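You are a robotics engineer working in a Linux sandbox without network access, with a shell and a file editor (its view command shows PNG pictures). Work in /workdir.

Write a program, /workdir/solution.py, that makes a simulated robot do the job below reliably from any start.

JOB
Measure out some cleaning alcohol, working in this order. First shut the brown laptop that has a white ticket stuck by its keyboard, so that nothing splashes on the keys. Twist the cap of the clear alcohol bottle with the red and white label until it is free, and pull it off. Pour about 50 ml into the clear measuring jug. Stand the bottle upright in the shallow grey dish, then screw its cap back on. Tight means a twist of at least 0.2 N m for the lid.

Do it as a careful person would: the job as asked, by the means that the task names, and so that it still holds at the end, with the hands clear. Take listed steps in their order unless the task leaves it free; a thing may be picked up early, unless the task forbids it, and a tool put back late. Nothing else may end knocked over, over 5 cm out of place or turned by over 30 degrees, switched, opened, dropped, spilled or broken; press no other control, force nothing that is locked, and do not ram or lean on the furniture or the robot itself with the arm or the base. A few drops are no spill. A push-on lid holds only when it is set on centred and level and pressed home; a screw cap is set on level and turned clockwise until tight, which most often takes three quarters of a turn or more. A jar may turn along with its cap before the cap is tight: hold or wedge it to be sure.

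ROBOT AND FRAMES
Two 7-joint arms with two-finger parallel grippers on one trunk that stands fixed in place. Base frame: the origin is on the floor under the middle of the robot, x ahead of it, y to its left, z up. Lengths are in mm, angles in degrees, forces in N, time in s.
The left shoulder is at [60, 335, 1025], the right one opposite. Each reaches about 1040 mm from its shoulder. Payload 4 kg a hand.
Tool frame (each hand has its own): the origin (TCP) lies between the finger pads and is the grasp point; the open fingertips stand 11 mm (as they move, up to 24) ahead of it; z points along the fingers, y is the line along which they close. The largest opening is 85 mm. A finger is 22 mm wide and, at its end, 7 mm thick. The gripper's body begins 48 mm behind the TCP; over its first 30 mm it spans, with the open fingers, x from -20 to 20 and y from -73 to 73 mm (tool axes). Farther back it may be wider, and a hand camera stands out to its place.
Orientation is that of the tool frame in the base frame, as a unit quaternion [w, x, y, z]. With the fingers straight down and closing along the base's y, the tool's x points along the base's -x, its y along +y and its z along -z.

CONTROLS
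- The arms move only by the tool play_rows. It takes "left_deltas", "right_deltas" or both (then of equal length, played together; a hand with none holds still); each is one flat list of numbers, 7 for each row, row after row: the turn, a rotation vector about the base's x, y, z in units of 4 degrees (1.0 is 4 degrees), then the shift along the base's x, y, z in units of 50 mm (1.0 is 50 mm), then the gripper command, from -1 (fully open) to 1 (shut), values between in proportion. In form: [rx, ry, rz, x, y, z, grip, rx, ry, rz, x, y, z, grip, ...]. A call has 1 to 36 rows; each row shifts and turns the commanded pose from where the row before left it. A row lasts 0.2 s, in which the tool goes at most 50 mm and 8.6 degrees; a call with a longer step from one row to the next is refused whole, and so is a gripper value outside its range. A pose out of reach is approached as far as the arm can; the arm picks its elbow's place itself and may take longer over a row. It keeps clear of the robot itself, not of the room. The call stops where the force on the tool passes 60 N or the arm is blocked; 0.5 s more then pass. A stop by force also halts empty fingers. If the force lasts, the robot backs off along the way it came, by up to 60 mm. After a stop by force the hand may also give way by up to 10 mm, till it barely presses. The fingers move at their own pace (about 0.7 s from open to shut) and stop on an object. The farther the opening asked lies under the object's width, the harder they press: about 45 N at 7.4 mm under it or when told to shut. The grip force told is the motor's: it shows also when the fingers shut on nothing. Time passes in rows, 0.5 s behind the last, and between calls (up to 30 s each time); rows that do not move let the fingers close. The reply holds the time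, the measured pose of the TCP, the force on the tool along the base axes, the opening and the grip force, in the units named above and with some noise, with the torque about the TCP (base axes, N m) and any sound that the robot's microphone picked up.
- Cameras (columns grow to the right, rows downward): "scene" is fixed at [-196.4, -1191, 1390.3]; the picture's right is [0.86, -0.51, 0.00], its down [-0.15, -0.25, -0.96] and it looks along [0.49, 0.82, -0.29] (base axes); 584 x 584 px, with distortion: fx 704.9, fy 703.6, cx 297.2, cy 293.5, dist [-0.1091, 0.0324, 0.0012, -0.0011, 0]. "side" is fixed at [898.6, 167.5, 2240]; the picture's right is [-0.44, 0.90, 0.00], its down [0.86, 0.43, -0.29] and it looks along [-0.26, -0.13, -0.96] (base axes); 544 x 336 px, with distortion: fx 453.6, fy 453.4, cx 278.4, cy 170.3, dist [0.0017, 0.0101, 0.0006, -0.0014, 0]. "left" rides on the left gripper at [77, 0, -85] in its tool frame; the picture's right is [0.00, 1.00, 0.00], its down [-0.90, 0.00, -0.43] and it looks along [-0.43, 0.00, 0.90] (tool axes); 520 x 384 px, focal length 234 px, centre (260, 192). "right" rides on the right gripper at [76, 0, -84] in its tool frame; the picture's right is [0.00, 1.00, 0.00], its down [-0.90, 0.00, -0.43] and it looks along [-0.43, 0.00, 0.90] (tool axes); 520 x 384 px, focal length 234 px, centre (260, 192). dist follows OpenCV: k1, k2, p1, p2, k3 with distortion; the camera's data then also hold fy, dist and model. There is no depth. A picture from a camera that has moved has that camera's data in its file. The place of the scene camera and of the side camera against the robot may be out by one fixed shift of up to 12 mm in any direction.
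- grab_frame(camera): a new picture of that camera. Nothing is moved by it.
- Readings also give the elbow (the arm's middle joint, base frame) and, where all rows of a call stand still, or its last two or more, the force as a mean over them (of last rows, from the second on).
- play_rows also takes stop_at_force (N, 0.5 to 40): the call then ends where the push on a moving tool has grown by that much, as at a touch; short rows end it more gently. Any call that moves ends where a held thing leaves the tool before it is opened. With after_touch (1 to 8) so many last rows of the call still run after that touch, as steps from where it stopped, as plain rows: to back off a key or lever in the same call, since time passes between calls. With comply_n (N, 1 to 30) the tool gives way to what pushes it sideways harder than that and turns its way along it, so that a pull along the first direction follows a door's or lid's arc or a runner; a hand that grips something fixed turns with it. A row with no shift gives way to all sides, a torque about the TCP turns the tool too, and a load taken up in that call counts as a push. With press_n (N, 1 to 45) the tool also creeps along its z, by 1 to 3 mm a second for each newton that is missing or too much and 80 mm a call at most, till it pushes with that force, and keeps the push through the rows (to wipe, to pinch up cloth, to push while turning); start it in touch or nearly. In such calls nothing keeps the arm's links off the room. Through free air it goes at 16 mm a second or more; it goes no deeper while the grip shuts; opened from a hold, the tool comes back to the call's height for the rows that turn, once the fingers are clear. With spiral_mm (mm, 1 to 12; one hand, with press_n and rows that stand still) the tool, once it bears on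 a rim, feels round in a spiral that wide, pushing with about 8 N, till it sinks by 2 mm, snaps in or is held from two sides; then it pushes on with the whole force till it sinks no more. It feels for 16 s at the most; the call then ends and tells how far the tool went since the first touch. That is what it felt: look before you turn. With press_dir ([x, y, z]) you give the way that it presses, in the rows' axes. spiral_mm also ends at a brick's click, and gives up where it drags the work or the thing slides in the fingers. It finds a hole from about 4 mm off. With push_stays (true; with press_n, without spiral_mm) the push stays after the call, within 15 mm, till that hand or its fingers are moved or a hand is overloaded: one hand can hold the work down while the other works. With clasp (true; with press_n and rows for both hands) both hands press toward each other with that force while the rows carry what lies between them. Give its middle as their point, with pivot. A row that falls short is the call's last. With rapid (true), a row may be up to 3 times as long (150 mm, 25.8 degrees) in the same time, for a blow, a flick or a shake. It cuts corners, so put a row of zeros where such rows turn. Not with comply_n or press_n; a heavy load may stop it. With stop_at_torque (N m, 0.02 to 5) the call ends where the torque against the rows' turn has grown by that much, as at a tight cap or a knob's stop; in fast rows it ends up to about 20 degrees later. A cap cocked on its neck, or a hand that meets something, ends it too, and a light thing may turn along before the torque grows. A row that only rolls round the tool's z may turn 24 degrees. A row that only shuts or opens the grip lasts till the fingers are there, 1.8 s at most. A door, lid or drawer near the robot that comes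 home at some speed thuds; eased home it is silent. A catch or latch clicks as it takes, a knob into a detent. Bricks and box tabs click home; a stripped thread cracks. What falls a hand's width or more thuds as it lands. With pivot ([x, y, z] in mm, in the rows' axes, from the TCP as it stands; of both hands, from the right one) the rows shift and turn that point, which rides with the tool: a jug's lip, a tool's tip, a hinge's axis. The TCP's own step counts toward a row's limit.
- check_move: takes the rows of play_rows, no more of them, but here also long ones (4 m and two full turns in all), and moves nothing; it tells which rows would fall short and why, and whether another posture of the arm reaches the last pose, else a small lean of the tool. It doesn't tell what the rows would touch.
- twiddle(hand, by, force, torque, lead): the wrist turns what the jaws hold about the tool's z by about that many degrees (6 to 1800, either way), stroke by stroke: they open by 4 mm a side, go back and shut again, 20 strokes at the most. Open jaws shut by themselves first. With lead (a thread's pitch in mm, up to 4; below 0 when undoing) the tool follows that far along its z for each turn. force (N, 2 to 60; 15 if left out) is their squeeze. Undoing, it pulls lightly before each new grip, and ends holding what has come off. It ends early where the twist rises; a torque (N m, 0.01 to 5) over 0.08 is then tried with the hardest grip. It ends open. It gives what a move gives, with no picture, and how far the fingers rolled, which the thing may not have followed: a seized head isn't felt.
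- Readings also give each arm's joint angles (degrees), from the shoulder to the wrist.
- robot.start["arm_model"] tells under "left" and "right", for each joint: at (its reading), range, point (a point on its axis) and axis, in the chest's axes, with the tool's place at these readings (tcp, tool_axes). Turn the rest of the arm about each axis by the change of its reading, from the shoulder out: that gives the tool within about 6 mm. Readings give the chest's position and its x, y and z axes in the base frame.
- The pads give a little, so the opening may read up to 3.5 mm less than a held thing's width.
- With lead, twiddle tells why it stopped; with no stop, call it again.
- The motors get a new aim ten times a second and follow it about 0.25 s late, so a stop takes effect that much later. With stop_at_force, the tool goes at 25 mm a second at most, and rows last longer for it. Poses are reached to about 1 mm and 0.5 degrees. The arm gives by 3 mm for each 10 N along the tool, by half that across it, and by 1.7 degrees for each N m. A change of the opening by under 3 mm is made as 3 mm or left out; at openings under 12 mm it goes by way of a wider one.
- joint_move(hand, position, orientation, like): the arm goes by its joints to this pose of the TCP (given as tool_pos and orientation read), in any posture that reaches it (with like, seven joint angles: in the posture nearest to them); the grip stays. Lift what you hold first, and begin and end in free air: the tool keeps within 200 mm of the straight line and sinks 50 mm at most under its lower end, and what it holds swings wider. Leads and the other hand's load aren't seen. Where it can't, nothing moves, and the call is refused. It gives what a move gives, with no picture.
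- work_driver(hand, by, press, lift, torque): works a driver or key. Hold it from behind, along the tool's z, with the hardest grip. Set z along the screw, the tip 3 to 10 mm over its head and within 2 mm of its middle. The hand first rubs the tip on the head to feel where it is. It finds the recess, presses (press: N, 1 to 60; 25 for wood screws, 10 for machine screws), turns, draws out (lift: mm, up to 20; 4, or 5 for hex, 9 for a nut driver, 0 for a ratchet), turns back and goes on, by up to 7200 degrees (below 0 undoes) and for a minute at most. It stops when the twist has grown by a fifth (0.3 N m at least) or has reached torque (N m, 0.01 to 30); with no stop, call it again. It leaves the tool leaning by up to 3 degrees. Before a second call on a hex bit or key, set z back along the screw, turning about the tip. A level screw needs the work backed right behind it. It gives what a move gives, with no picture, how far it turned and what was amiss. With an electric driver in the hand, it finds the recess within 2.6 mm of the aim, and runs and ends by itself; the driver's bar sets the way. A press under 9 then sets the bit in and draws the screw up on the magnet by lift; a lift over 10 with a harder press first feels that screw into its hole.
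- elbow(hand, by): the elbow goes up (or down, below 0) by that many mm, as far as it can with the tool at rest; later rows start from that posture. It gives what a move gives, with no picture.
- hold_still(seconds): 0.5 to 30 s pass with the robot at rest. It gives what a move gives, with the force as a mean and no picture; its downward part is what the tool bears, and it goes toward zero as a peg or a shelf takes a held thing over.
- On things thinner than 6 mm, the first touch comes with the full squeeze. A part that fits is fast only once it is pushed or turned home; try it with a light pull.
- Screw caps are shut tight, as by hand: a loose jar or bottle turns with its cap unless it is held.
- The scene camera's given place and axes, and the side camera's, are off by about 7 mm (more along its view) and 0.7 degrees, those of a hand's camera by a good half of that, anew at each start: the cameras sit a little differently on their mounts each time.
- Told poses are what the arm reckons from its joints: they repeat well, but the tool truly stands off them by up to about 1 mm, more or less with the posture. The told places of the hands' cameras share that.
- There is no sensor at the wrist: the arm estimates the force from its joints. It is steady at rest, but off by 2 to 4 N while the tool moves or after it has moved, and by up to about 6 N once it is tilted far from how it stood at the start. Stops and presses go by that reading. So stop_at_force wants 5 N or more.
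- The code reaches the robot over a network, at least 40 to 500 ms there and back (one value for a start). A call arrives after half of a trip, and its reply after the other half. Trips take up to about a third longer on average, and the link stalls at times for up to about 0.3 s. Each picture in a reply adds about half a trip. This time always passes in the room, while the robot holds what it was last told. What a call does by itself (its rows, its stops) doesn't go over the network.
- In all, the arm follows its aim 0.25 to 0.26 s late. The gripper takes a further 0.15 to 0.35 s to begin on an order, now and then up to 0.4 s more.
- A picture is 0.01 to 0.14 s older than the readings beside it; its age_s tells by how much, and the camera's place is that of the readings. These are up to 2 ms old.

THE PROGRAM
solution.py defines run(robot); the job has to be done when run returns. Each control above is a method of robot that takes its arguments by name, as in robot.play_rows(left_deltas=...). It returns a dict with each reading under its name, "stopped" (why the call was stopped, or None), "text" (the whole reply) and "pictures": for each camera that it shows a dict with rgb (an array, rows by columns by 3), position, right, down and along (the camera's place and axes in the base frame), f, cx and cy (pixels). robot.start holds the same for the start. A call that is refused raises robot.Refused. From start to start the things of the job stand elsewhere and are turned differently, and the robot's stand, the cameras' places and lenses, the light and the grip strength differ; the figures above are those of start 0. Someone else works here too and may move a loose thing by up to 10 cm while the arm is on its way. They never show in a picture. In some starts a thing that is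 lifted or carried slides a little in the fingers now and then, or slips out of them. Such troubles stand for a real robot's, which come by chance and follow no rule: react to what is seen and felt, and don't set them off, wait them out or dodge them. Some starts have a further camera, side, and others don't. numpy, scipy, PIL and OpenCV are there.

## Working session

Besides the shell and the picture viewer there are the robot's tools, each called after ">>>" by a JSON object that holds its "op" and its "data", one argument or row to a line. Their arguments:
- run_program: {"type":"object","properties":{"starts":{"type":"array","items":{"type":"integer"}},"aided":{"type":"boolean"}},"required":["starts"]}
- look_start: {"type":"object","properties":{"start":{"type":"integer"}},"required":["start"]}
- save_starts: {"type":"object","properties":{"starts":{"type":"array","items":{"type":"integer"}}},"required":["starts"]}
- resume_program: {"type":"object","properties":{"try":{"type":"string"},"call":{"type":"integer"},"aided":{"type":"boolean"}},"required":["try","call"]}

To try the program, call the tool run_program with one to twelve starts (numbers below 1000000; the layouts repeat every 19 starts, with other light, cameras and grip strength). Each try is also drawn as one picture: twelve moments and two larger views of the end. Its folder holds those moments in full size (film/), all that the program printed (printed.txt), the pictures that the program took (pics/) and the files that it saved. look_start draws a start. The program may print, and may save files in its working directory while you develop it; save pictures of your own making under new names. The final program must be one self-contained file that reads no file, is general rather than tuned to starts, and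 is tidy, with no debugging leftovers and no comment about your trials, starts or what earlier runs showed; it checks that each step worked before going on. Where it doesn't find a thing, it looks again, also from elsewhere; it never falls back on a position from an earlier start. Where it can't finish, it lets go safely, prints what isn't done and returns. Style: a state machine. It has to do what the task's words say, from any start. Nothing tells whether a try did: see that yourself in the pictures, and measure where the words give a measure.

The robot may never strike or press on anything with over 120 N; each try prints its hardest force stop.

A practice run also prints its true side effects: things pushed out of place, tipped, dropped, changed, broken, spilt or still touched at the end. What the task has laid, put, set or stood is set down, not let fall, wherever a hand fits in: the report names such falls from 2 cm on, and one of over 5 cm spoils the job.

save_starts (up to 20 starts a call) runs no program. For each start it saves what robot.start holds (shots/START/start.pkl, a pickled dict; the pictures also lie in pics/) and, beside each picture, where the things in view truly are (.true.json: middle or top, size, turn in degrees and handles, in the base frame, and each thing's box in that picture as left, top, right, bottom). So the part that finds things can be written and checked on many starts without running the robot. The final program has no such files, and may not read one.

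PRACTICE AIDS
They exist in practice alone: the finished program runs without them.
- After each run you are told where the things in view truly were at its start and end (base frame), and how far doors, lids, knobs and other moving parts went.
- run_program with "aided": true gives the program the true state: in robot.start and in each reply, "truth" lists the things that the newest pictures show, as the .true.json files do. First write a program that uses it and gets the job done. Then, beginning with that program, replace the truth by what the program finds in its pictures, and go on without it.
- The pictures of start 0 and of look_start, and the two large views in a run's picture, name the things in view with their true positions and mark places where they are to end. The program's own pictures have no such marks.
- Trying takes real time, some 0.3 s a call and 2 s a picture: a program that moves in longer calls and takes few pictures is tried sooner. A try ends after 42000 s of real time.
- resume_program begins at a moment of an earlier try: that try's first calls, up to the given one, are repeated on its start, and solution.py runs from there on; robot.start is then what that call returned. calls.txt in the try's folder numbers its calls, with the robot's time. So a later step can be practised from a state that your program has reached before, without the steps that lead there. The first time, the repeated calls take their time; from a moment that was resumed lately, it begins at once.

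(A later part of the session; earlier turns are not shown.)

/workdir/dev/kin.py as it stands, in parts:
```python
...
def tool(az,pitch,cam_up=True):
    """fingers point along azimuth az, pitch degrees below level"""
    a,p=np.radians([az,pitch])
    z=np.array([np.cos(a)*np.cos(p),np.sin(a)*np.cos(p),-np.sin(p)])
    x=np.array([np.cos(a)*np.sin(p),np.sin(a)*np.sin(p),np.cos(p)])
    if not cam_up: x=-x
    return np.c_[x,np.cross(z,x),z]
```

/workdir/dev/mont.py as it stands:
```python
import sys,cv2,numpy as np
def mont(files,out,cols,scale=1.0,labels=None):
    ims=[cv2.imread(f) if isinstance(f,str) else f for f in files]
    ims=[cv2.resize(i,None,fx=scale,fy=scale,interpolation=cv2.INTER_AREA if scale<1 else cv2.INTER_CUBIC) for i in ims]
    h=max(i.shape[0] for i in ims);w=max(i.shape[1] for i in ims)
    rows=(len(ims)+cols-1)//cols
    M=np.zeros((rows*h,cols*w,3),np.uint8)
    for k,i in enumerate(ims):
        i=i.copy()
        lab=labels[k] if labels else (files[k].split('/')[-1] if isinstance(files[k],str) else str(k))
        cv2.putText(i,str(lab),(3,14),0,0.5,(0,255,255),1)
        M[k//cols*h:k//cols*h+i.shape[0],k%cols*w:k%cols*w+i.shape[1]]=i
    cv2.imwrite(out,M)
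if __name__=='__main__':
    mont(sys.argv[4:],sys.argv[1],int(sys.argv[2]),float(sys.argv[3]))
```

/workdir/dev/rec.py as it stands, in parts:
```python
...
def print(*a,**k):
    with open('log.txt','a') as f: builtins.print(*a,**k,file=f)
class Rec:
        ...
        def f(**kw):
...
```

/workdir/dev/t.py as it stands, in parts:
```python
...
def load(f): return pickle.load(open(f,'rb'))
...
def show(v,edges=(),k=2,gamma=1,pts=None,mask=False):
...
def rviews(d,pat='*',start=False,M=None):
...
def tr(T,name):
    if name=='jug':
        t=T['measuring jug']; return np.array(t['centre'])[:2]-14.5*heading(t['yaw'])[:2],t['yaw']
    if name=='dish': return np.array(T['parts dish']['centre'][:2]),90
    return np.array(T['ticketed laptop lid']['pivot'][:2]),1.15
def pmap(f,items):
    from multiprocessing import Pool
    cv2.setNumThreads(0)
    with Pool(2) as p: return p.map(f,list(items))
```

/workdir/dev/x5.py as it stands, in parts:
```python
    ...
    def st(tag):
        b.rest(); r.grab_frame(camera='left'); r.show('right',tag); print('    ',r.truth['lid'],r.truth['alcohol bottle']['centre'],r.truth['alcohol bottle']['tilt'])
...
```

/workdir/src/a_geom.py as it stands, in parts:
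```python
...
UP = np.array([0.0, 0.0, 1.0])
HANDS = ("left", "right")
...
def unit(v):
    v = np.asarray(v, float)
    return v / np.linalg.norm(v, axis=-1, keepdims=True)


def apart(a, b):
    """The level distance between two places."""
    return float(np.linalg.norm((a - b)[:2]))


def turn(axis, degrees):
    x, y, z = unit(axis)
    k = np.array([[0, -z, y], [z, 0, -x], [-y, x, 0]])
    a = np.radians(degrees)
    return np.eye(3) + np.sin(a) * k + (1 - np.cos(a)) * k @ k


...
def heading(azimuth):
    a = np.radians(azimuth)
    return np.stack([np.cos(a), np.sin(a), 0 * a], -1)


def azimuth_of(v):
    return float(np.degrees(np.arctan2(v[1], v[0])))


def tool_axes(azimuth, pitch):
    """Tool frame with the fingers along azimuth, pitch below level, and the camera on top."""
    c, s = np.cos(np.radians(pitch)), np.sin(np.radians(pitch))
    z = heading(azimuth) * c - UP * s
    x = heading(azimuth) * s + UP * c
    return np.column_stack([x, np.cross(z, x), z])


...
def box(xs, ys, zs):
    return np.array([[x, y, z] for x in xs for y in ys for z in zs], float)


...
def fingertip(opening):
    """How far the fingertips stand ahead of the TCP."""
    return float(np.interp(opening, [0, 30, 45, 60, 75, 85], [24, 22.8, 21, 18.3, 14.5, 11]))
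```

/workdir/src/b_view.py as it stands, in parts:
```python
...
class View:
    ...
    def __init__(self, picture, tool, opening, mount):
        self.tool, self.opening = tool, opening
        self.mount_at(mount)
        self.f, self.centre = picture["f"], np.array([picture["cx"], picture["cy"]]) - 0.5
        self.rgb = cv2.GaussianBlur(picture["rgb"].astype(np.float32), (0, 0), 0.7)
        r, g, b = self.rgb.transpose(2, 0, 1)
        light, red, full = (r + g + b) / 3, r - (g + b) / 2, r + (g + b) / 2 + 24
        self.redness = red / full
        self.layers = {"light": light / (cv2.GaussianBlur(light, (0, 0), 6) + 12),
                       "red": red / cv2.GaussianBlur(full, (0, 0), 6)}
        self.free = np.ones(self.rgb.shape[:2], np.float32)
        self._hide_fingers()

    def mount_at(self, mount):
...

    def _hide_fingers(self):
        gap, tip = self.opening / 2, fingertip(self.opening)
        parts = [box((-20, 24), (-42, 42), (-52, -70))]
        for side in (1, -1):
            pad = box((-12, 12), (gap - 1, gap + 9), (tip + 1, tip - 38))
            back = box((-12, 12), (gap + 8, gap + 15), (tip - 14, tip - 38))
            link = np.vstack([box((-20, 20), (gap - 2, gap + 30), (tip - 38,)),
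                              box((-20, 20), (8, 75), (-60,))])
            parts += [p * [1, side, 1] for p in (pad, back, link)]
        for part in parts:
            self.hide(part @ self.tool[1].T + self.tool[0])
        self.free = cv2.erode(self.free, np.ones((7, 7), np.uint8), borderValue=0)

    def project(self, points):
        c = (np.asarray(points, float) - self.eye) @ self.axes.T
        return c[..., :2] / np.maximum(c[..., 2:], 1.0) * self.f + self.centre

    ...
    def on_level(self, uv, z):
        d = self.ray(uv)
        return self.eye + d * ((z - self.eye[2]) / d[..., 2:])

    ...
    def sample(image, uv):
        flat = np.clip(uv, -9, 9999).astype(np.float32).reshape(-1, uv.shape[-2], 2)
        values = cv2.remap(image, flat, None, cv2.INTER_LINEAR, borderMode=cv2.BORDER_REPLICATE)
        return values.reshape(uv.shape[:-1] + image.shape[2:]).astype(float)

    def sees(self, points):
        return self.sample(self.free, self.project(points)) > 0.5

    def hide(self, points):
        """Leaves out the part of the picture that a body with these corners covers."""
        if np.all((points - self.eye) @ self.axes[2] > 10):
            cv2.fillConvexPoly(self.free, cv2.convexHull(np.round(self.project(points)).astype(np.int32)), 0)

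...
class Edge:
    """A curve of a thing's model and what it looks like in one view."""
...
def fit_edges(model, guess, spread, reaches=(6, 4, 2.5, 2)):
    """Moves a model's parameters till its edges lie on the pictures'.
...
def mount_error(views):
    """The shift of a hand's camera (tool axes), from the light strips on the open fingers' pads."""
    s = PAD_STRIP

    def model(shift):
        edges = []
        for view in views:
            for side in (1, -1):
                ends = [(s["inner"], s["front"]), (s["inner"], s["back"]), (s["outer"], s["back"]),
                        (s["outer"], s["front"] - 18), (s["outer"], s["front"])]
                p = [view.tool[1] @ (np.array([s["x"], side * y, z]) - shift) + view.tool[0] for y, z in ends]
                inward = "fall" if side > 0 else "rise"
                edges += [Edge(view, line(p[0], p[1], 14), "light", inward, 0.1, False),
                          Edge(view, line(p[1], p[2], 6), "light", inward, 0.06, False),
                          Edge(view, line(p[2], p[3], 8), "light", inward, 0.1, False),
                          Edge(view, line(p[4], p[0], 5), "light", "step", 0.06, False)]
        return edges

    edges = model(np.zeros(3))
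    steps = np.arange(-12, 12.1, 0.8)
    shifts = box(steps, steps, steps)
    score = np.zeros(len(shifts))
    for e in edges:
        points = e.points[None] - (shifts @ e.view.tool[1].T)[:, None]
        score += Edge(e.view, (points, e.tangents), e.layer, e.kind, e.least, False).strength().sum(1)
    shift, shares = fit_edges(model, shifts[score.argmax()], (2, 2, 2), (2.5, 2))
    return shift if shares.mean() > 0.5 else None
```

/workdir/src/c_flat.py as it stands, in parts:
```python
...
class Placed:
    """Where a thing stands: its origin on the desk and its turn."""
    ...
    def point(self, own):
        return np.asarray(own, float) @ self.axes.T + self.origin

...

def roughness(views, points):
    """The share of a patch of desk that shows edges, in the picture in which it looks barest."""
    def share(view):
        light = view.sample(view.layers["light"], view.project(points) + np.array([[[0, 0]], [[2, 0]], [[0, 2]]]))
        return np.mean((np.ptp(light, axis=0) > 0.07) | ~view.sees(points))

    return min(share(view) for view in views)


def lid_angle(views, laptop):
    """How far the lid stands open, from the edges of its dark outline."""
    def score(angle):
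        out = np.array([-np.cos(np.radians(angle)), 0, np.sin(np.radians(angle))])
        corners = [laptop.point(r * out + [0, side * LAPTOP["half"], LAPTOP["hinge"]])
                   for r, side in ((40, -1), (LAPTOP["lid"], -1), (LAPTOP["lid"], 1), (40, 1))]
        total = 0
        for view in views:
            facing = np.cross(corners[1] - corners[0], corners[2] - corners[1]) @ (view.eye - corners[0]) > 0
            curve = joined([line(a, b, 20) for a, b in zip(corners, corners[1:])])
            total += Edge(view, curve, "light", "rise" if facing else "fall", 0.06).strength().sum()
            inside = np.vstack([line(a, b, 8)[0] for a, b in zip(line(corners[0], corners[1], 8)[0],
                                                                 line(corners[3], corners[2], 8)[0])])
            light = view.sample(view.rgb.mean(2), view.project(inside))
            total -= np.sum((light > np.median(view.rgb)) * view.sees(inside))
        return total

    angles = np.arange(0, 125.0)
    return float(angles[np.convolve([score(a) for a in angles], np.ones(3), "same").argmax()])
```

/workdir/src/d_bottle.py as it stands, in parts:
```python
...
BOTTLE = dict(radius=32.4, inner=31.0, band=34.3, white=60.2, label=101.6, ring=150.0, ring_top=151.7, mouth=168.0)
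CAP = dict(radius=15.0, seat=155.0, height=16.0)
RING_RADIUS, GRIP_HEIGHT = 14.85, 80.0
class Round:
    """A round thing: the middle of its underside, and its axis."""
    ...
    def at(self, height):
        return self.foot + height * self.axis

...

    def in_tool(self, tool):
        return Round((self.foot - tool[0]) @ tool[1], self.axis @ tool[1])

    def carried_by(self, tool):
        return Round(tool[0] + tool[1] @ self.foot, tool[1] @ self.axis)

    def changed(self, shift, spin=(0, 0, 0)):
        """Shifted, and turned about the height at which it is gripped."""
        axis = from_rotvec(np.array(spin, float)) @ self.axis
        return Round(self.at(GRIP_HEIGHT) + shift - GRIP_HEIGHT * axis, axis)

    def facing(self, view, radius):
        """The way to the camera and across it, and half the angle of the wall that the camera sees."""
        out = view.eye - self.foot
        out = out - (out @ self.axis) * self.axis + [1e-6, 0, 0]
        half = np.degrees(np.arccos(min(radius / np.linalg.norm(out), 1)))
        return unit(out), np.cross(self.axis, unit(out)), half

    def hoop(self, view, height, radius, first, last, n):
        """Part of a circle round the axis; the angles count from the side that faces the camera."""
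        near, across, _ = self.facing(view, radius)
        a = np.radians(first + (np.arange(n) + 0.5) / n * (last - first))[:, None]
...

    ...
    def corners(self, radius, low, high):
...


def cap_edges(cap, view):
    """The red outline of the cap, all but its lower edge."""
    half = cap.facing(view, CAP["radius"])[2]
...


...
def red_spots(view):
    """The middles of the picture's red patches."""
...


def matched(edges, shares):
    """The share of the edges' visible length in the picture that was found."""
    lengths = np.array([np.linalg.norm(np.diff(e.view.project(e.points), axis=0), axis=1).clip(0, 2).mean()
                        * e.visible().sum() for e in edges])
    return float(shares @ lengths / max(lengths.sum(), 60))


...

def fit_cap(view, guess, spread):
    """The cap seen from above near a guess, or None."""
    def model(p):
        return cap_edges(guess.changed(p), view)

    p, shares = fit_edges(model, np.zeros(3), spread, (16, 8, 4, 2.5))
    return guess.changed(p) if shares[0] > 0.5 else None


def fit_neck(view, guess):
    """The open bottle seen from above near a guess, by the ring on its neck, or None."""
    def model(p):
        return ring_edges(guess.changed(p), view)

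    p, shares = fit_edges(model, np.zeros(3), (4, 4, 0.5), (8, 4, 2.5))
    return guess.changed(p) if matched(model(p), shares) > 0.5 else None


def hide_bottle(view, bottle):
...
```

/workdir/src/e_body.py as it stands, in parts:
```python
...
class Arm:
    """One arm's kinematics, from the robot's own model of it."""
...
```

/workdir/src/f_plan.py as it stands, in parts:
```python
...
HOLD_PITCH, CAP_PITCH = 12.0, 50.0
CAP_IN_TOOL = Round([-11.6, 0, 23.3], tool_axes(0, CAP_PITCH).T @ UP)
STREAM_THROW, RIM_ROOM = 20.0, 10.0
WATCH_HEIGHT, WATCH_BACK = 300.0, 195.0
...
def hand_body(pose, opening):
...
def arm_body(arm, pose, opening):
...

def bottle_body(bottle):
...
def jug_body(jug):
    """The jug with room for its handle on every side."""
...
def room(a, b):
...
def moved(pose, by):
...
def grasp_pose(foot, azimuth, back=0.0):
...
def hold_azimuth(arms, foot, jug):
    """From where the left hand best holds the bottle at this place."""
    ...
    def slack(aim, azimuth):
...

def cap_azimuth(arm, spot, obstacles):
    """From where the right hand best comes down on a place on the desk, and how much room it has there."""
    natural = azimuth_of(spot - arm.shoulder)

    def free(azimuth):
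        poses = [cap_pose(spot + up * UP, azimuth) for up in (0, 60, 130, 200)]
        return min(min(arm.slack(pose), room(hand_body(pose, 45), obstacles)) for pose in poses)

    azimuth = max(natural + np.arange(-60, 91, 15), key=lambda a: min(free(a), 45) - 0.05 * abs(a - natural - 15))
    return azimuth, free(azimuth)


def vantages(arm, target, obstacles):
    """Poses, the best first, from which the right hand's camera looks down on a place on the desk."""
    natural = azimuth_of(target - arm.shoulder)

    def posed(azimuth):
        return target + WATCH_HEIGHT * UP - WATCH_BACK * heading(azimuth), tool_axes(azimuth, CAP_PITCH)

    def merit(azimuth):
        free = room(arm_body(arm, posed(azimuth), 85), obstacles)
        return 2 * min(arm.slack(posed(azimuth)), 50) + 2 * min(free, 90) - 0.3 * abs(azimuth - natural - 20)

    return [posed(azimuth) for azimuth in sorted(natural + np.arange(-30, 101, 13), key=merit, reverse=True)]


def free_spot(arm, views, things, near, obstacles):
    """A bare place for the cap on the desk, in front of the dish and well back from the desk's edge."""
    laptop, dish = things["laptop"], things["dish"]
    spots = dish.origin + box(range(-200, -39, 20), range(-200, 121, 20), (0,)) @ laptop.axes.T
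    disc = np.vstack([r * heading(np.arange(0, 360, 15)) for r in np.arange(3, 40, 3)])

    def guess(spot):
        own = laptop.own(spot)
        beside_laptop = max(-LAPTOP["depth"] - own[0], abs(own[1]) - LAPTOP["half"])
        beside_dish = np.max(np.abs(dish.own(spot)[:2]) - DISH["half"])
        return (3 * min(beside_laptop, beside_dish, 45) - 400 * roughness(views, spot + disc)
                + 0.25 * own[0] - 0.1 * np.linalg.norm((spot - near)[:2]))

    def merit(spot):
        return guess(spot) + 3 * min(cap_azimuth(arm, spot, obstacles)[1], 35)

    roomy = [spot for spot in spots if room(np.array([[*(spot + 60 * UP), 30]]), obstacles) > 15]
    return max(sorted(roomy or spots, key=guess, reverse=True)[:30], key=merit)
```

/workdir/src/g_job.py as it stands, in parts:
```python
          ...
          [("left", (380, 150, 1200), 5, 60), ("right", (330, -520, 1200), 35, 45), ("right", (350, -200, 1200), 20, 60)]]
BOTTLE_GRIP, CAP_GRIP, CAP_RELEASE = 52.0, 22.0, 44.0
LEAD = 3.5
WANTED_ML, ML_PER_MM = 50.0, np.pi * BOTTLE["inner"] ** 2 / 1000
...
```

View /workdir/view/m.png

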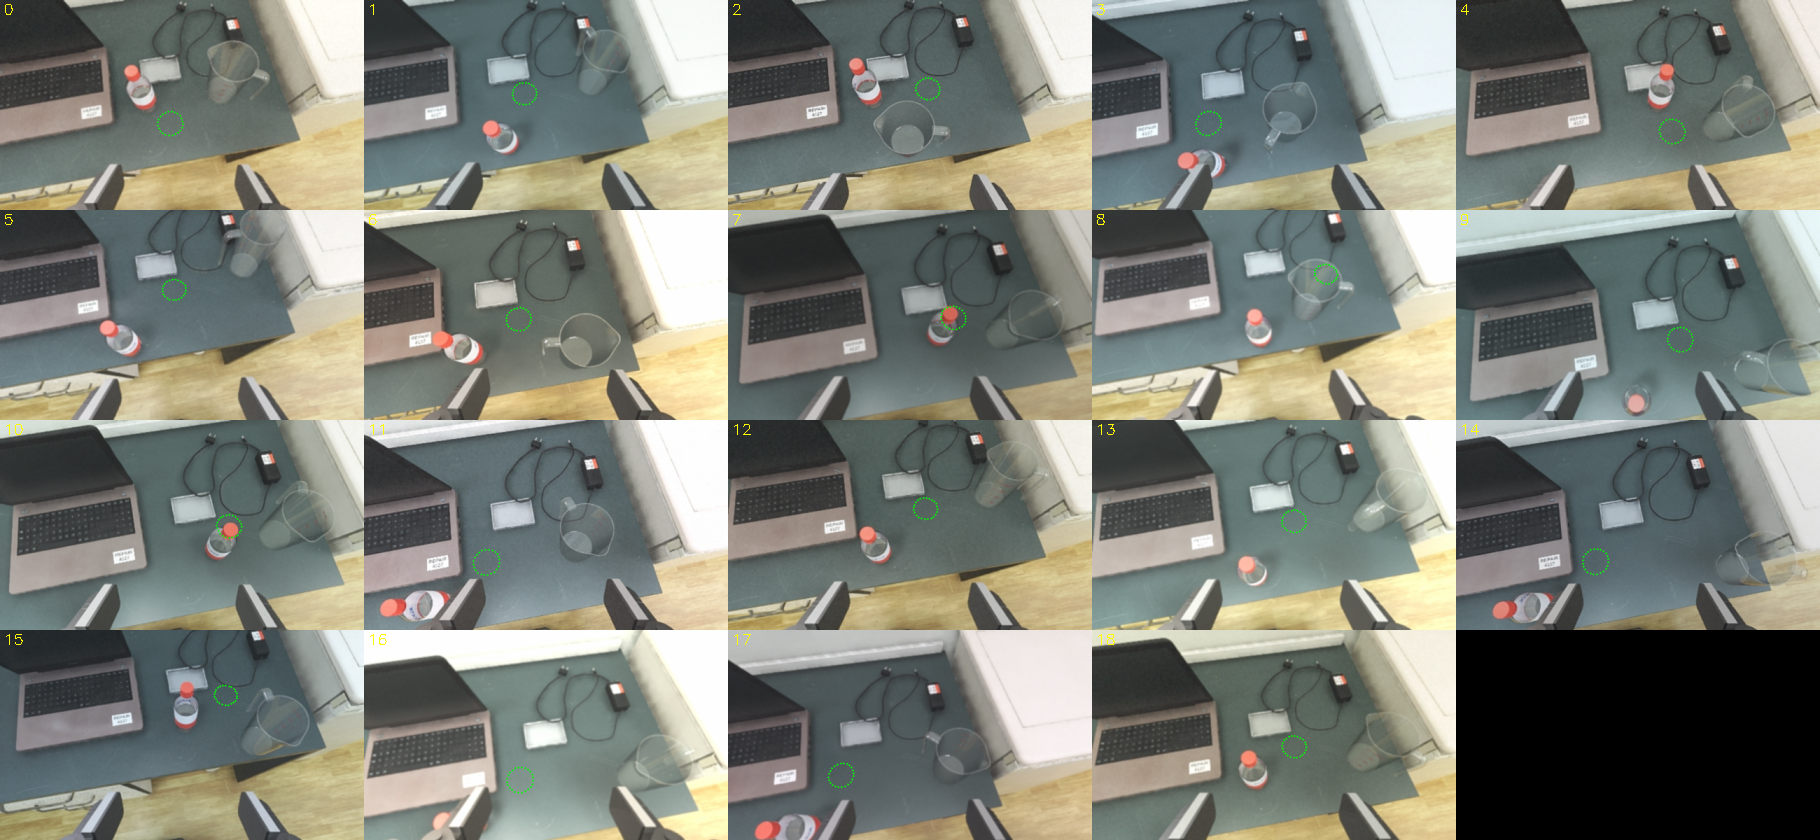

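```bash
cd /workdir; cat > /tmp/a.py <<'E'
exec(open('/workdir/dev/t.py').read())
ims=[];L=[]
for s in range(124,128):
  d=glob.glob(f'runs/013_start{s}')[0]
  for v in rviews(d,'*set_cap*'):
    im=show(v,(),1,.8); ims.append(im[:260,70:450] if 'left' in v.name else im[60:320,70:450]); L.append(f'{s} {v.name}')
mont(ims,'view/m.png',3,1.2,L)
E
python3 /tmp/a.py; grep -A9 'stand_bottle t' runs/013_start12[4-7]/log.txt | cut -c1-150 | grep -v stroke
```

```text
runs/013_start124/log.txt:> stand_bottle t 220.3 real 721
runs/013_start124/log.txt-   [play_rows] stops so far: 1
runs/013_start124/log.txt-   [hold_still] stops so far: 1
runs/013_start124/log.txt-  #27 fit_cap  R[ 827.6 -165.6  946.7] lean 0.3 err [ 0.5 -1.6 -0.3] intool [-12.9   1.4  22.6]
runs/013_start124/log.txt-  #27 fit_neck  R[ 852.7 -121.8  764. ] lean 0.0 err [0.7 0.2 0. ]
runs/013_start124/log.txt-   [play_rows] stops so far: 1
runs/013_start124/log.txt-   [play_rows] stops so far: 1 | stopped in row 7 (right hand): force
runs/013_start124/log.txt-   [hold_still] stops so far: 1
runs/013_start124/log.txt-  #28 fit_held  R[ 851.9 -121.5  763.4] lean 0.3 err [ 0.2 -0.8 -0.6] intool [-78.5  -0.1  17.3]
runs/013_start124/log.txt-  #28 cap_height  168.0 
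--
runs/013_start125/log.txt:> stand_bottle t 191.0 real 645
runs/013_start125/log.txt-  #27 fit_cap  R[729.1 -65.6 945.5] lean 0.3 err [-0.9  0.4 -2.5] intool [-13.3  -0.3  21.1]
runs/013_start125/log.txt-  #27 fit_neck  R[747.2 -14.9 764.4] lean 0.0 err [-1.8  1.1  0.4]
runs/013_start125/log.txt-   [play_rows] stopped in row 6 (right hand): force
runs/013_start125/log.txt-  #28 fit_held  R[748.  -16.7 764.1] lean 0.1 err [-0.9 -0.8  0.1] intool [-79.    0.1  18.3]
runs/013_start125/log.txt-  #28 cap_height  None 
runs/013_start125/log.txt-  #29 fit_held  R[748.  -16.6 764.2] lean 0.1 err [-1.  -0.7  0.2] intool [-79.    0.1  18.1]
runs/013_start125/log.txt-  #29 cap_height  158.2 
runs/013_start125/log.txt-> set_cap t 203.2 real 688
--
runs/013_start126/log.txt:> stand_bottle t 187.3 real 605
runs/013_start126/log.txt-  #27 fit_cap  R[ 675.6 -266.5  945.9] lean 0.1 err [-0.4 -0.5 -2.1] intool [-11.8   0.2  22.4]
runs/013_start126/log.txt-  #27 fit_neck  R[ 700.8 -224.   764.8] lean 0.0 err [-0.2 -1.   0.8]
runs/013_start126/log.txt-  #28 fit_held  R[ 700.4 -223.6  764.1] lean 0.4 err [-0.1  0.2  0.1] intool [-78.3  -0.1  17. ]
runs/013_start126/log.txt-  #28 cap_height  158.1 
runs/013_start126/log.txt-  #29 fit_held  R[ 700.8 -222.7  764.1] lean 0.3 err [-0.1 -0.1  0.1] intool [-78.2   0.5  17. ]
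runs/013_start126/log.txt-  #29 cap_height  158.1 
runs/013_start126/log.txt-> set_cap t 200.9 real 665
runs/013_start126/log.txt-    t 209.8 real 707 left [700.8, -222.7, 844.2] F [1.0, -3.4, -1.0] T [-0.03, 0.39, 0.02] w 61.2 30.7 q [-1, 100, -84, 67, 
--
runs/013_start127/log.txt:> stand_bottle t 209.6 real 684
runs/013_start127/log.txt-  #27 fit_cap  R[ 822.7 -211.7  944.5] lean 0.2 err [-0.3 -0.7 -2.5] intool [-12.    0.1  24.7]
runs/013_start127/log.txt-  #27 fit_neck  R[ 849.9 -170.3  764.4] lean 0.0 err [-0.1 -0.3  0.4]
runs/013_start127/log.txt-  #28 fit_held  R[ 850.1 -169.8  763.9] lean 0.4 err [ 0.4 -0.3 -0.1] intool [-78.3  -0.2  17.2]
runs/013_start127/log.txt-  #28 cap_height  158.1 
runs/013_start127/log.txt-  #29 fit_held  R[ 850.6 -169.7  764. ] lean 0.3 err [ 0.8 -0.  -0. ] intool [-78.3  -0.3  17.1]
runs/013_start127/log.txt-  #29 cap_height  158.1 
runs/013_start127/log.txt-> set_cap t 224.6 real 748
runs/013_start127/log.txt-    t 233.2 real 777 left [849.9, -169.5, 844.1] F [-1.1, -3.0, 1.1] T [0.08, 0.24, 0.31] w 60.5 40.4 q [4, 99, -84, 39, 5, 
```

View /workdir/view/m.png

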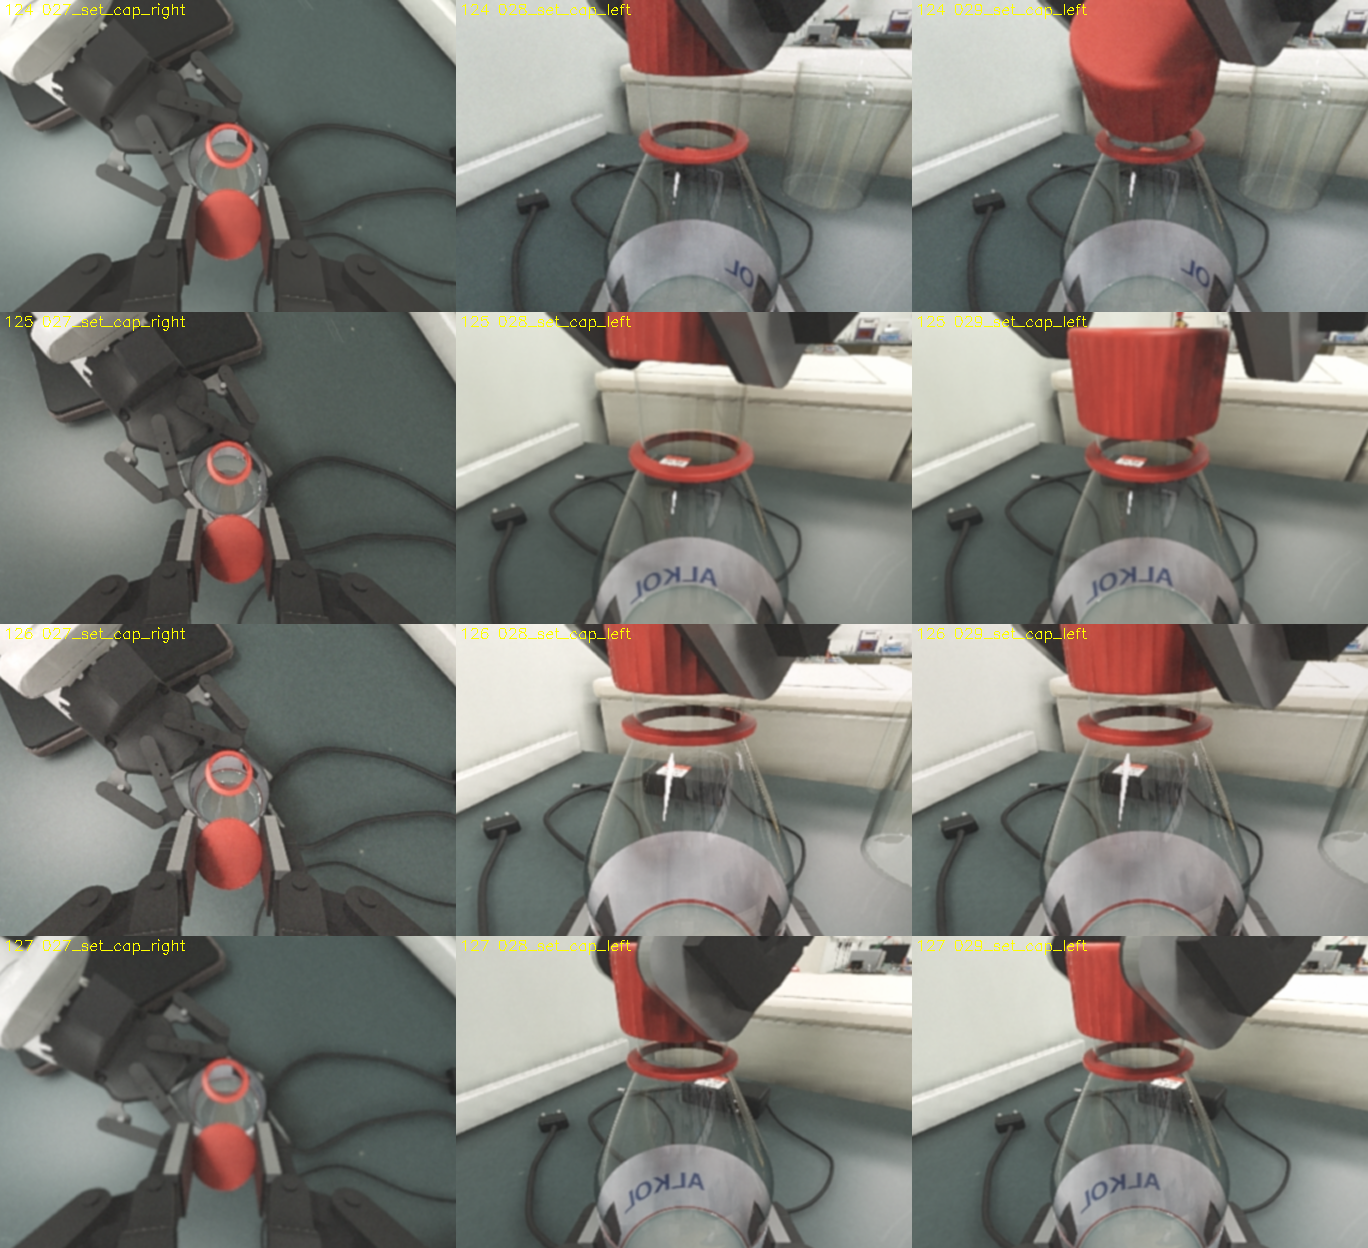

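```bash
cd /workdir; mkdir -p old; cp -r src old/src_1230; python3 - <<'E'
import re
def sub(f,a,b):
    s=open(f).read(); assert s.count(a)==1,(f,a,s.count(a)); open(f,'w').write(s.replace(a,b))
def between(f,a,b,new):
    s=open(f).read(); i=s.index(a); j=s.index(b,i) if b else len(s); open(f,'w').write(s[:i]+new+s[j:])

# ---- view: fingers of either hand
between('src/b_view.py','    def _hide_fingers(self):','    def project(self','''    def hide_finger(self, tool, opening, side):
        gap, tip = opening / 2, fingertip(opening)
        pad = box((-12, 12), (gap - 1, gap + 9), (tip + 1, tip - 38))
        back = box((-12, 12), (gap + 8, gap + 15), (tip - 14, tip - 38))
        link = np.vstack([box((-20, 20), (gap - 2, gap + 30), (tip - 38,)), box((-20, 20), (8, 75), (-60,))])
        for part in (pad, back, link):
            self.hide(part * [1, side, 1] @ tool[1].T + tool[0])

''')
sub('src/b_view.py','''        self._hide_fingers()
''','''        self.hide(box((-20, 24), (-42, 42), (-52, -70)) @ tool[1].T + tool[0])
        for side in (1, -1):
            self.hide_finger(tool, opening, side)
        self.free = cv2.erode(self.free, np.ones((7, 7), np.uint8), borderValue=0)
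''')
sub('src/b_view.py','''    return shift if shares.mean() > 0.5 else None

''','''    return shift if shares.mean() > 0.5 else None
''')

# ---- bare desk
between('src/c_flat.py','def roughness(','def lid_angle(','''def bare_spots(views, around):
    """Places near one on the desk, each with the share of its surroundings that does not look like bare desk."""
    spots = around + box(range(-300, 301, 20), range(-300, 301, 20), (0,))
    patch = spots[:, None] + np.vstack([r * heading(np.arange(0, 360, 15)) for r in np.arange(3, 56, 4)])
    shares = []
    for view in views:
        uv, seen = view.project(patch), view.sees(patch)
        rough = np.ptp([view.sample(view.layers["light"], uv + step) for step in ((0, 0), (2, 0), (0, 2))], axis=0) > 0.07
        colour = np.log(view.sample(view.rgb, uv) + 10)
        colour -= np.median(colour[:, :24][np.linalg.norm(spots - around, axis=1) < 160], (0, 1))
        odd = (np.abs(colour.mean(-1)) > 0.5) | (np.abs(colour[..., 0] - colour[..., 2]) > 0.2)
        shares.append(np.mean(rough | odd | ~seen, 1))
    return list(zip(spots, np.min(shares, 0)))


''')

# ---- cap
between('src/d_bottle.py','def fit_cap(','def fit_neck(','''def fit_cap(views, guess, forward, spread, reach=8):
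    """The cap near a guess and how well it matches. It may be off forward, across and along its axis,
    and tipped forward, by about the four numbers of spread."""
    across = unit(np.cross(guess.axis, forward))
    axes = np.array([np.cross(across, guess.axis), across, guess.axis])

    def posed(p):
        axis = turn(across, p[3]) @ guess.axis
        return Round(guess.at(CAP["middle"]) + p[:3] @ axes - CAP["middle"] * axis, axis)

    def outline(cap, view):
        if (view.eye - guess.at(CAP["middle"])) @ guess.axis < -CAP["height"]:
            cap = cap.flipped()
        half = cap.facing(view, CAP["radius"])[2]
        lower = Edge(view, cap.hoop(view, 0, CAP["radius"], -half, half, 16), "red", "fall")
        return (cap_edges(cap, view) + [lower])[:1 if guess.facing(view, CAP["radius"])[2] < 45 else 3]

    def model(p):
        return [e for view in views for e in outline(posed(p), view)]

    p, shares = fit_edges(model, np.zeros(4), spread, np.geomspace(reach, 2.5, 4))
    return posed(p), matched(model(p), shares, 30)


def find_cap(views, heights):
    """Finds the cap lying any way up at one of these heights, or gives None."""
    found = []
    for spot in red_spots(views[-1]):
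        for z in heights:
            for axis, up in [(UP, CAP["middle"])] + [(heading(a), CAP["radius"]) for a in range(0, 180, 30)]:
                guess = Round(views[-1].on_level(spot, z + up) - CAP["middle"] * axis, axis)
                lying = axis is not UP
                found.append(fit_cap(views, guess, np.cross(axis, UP) if lying else heading(0),
                                     (4, 1, 4, 15) if lying else (4, 4, 1, 0.1), 5))
    cap, match = max(found, key=lambda f: f[1], default=(None, 0))
    return cap if match > 0.7 else None


''')
sub('src/d_bottle.py','CAP = dict(radius=15.0, seat=155.0, height=16.0)','CAP = dict(radius=15.0, seat=155.0, height=16.0, middle=8.0)')
sub('src/d_bottle.py','''    def changed(self, shift''','''    def flipped(self):
        return Round(self.at(CAP["height"]), -self.axis)

    def changed(self, shift''')
sub('src/d_bottle.py','def matched(edges, shares):','def matched(edges, shares, least=60):')
sub('src/d_bottle.py','max(lengths.sum(), 60))','max(lengths.sum(), least))')

# ---- plans
between('src/f_plan.py','def cap_azimuth(','def vantages(','''def way_down(arm, pose, obstacles):
    """How much room the right hand has as it comes straight down to a pose."""
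    poses = [moved(pose, up * UP) for up in (0, 60, 130, 200)]
    return min(min(arm.slack(p), room(hand_body(p, CAP_RELEASE), obstacles)) for p in poses)


def cap_grasp(cap, azimuth, pitch):
    """The right tool's pose round a cap on the desk, with the fingertips clear of the desk."""
    axes = tool_axes(azimuth, pitch)
    place = cap.at(CAP["middle"]) - axes @ CAP_IN_TOOL.at(CAP["middle"])
    tips = place + box((-11, 11), (0,), (fingertip(CAP["height"]),)) @ axes.T
    return place + max(0, cap.lowest() + 3 - tips[:, 2].min()) * UP, axes


def righting_pitch(axis):
    """The hand's pitch at which a cap with this axis in the tool's frame is nearest to upright, and how near."""
    up, pitch = max(((tool_axes(0, pitch) @ axis)[2], pitch) for pitch in range(35, 111, 5))
    return pitch, up


def best_grasp(arm, cap, obstacles):
    """The azimuth and pitch at which to take the cap so that it can be stood upright, and the room there."""
    natural = azimuth_of(cap.foot - arm.shoulder)
    lying = abs(cap.axis[2]) < 0.5
    azimuths = azimuth_of(cap.axis) + np.arange(0, 360, 90) if lying else natural + np.arange(-60, 91, 15)

    def merit(choice):
        pose = cap_grasp(cap, *choice)
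        gain = righting_pitch(cap.axis @ pose[1])[1]
        return (4 * min(way_down(arm, pose, obstacles), 15 if lying else 35) + 50 * gain
                - 0.1 * abs(choice[1] - CAP_PITCH) + 3 * np.cos(np.radians(choice[0] - natural - 15)))

    choice = max([(a, pitch) for a in azimuths for pitch in (35, CAP_PITCH, 65, 80, 95, 110)], key=merit)
    return choice, way_down(arm, cap_grasp(cap, *choice), obstacles)


def rest_pose(arm, held, spots, obstacles):
    """The right tool's pose that stands the cap on a bare place with room round it."""
    pitch = righting_pitch(held.axis)[0]

    def posed(spot, azimuth):
        axes = tool_axes(azimuth, pitch)
        cap = held.carried_by((np.zeros(3), axes))
        return spot - cap.at(CAP["middle"]) * [1, 1, 0] - cap.lowest() * UP, axes

    def merit(choice):
        spot, clutter, aside = choice
        pose = posed(spot, azimuth_of(spot - arm.shoulder) + aside)
        return 3 * min(way_down(arm, pose, obstacles), 35) - 500 * clutter - 0.05 * abs(aside - 15)

    roomy = [(spot, clutter) for spot, clutter in spots if room(np.array([[*(spot + 60 * UP), 30]]), obstacles) > 20]
    spot, _, aside = max([(*s, aside) for s in sorted(roomy, key=lambda s: s[1])[:50] for aside in range(-45, 76, 20)],
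                         key=merit)
    return posed(spot, azimuth_of(spot - arm.shoulder) + aside)


''')
between('src/f_plan.py','''

def free_spot(''',None,'')
sub('src/f_plan.py','STREAM_THROW, RIM_ROOM','BOTTLE_GRIP, CAP_GRIP, CAP_RELEASE = 52.0, 22.0, 44.0\nSTREAM_THROW, RIM_ROOM')
sub('src/d_bottle.py','''    def in_tool(self, tool):''','''    def lowest(self):
        """The height of a cap's lowest point."""
        return self.corners(CAP["radius"], 0, CAP["height"])[:, 2].min()

    def in_tool(self, tool):''')
E
cat > /tmp/pl.py <<'E'
exec(open('/workdir/dev/t.py').read())
HELD=Round(tool_axes(0,12).T@(-80*UP),tool_axes(0,12).T@UP)
def one(s):
    d=glob.glob(f'runs/0[01][089]_start{s}')[0]; st=load(d+'/start.pkl'); V=rviews(d,'*')[:3]; T=rviews(d)[-1].truth
    arms={h:Arm(st['arm_model'][h],np.array(st['chest position'])) for h in HANDS}
    xy,yaw=tr(T,'jug'); jug=Placed(*xy,760,yaw); dish=Placed(*tr(T,'dish')[0],760,90); foot=np.append(T['alcohol bottle']['centre'][:2],760)
    lap=Placed(*tr(T,'l')[0],760,1.15)
    for v in V: hide_bottle(v,Round(foot))
    a1=hold_azimuth(arms,foot,jug); a2=hold_azimuth(arms,dish.origin,jug)
    ob=np.vstack([jug_body(jug),bottle_body(Round(foot)),bottle_body(Round(dish.origin)),arm_body(arms['left'],grasp_pose(foot,a1),60),arm_body(arms['left'],grasp_pose(dish.origin,a2,130),85)])
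    t=time.time(); S=bare_spots(V,dish.origin); t1=time.time()-t
    S2=[(p,c+2e-4*apart(p,dish.origin)) for p,c in S]
    t=time.time(); pose=rest_pose(arms['right'],CAP_IN_TOOL,S2,ob); t3=time.time()-t; sp=CAP_IN_TOOL.carried_by(pose).foot
    im=show(V[2],(),1,.8,pts=np.array([p for p,c in S if c<.03]).reshape(-1,3))
    for u in V[2].project(sp+15*heading(np.arange(0,360,20))): cv2.circle(im,tuple(int(x) for x in u),1,(255,0,255),-1)
    return '%d spot %s az %d room %d clutter %.2f | t %.1f %.1f'%(s,(sp-dish.origin).round(),azimuth_of(pose[1][:,2]),way_down(arms['right'],pose,ob),min(S,key=lambda q:apart(q[0],sp))[1],t1,t3),im
R=pmap(one,range(100,119))
for r in R: print(r[0])
mont([r[1][:300] for r in R],'view/m.png',5,.7)
E
python3 /tmp/pl.py
```

```text
100 spot [-200.    0.    0.] az 36 room 36 clutter 0.00 | t 0.1 0.2
101 spot [-120.  -60.    0.] az 12 room 39 clutter 0.00 | t 0.1 0.2
102 spot [  20. -180.    0.] az 17 room 93 clutter 0.00 | t 0.1 0.2
103 spot [  40. -180.    0.] az 65 room 39 clutter 0.00 | t 0.1 0.2
104 spot [  40. -160.    0.] az 51 room 48 clutter 0.01 | t 0.1 0.2
105 spot [-120.    0.    0.] az 32 room 54 clutter 0.00 | t 0.1 0.2
106 spot [  20. -160.    0.] az 46 room 43 clutter 0.00 | t 0.1 0.2
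107 spot [180.  60.   0.] az -13 room 40 clutter 0.00 | t 0.1 0.3
108 spot [  20. -180.    0.] az 33 room 36 clutter 0.00 | t 0.1 0.2
109 spot [-120.   20.    0.] az 50 room 37 clutter 0.00 | t 0.1 0.2
110 spot [180.  60.   0.] az -13 room 40 clutter 0.00 | t 0.1 0.2
111 spot [-140.   40.    0.] az 25 room 35 clutter 0.00 | t 0.1 0.2
112 spot [-120.  -20.    0.] az 27 room 57 clutter 0.00 | t 0.1 0.2
113 spot [-120.    0.    0.] az 30 room 41 clutter 0.00 | t 0.1 0.2
114 spot [-120.    0.    0.] az 36 room 60 clutter 0.00 | t 0.1 0.2
115 spot [  20. -160.    0.] az 31 room 44 clutter 0.00 | t 0.1 0.3
116 spot [-120.    0.    0.] az 32 room 39 clutter 0.00 | t 0.1 0.2
117 spot [-120.    0.    0.] az 43 room 44 clutter 0.00 | t 0.1 0.3
118 spot [-120.  -60.    0.] az 4 room 35 clutter 0.00 | t 0.1 0.2
```

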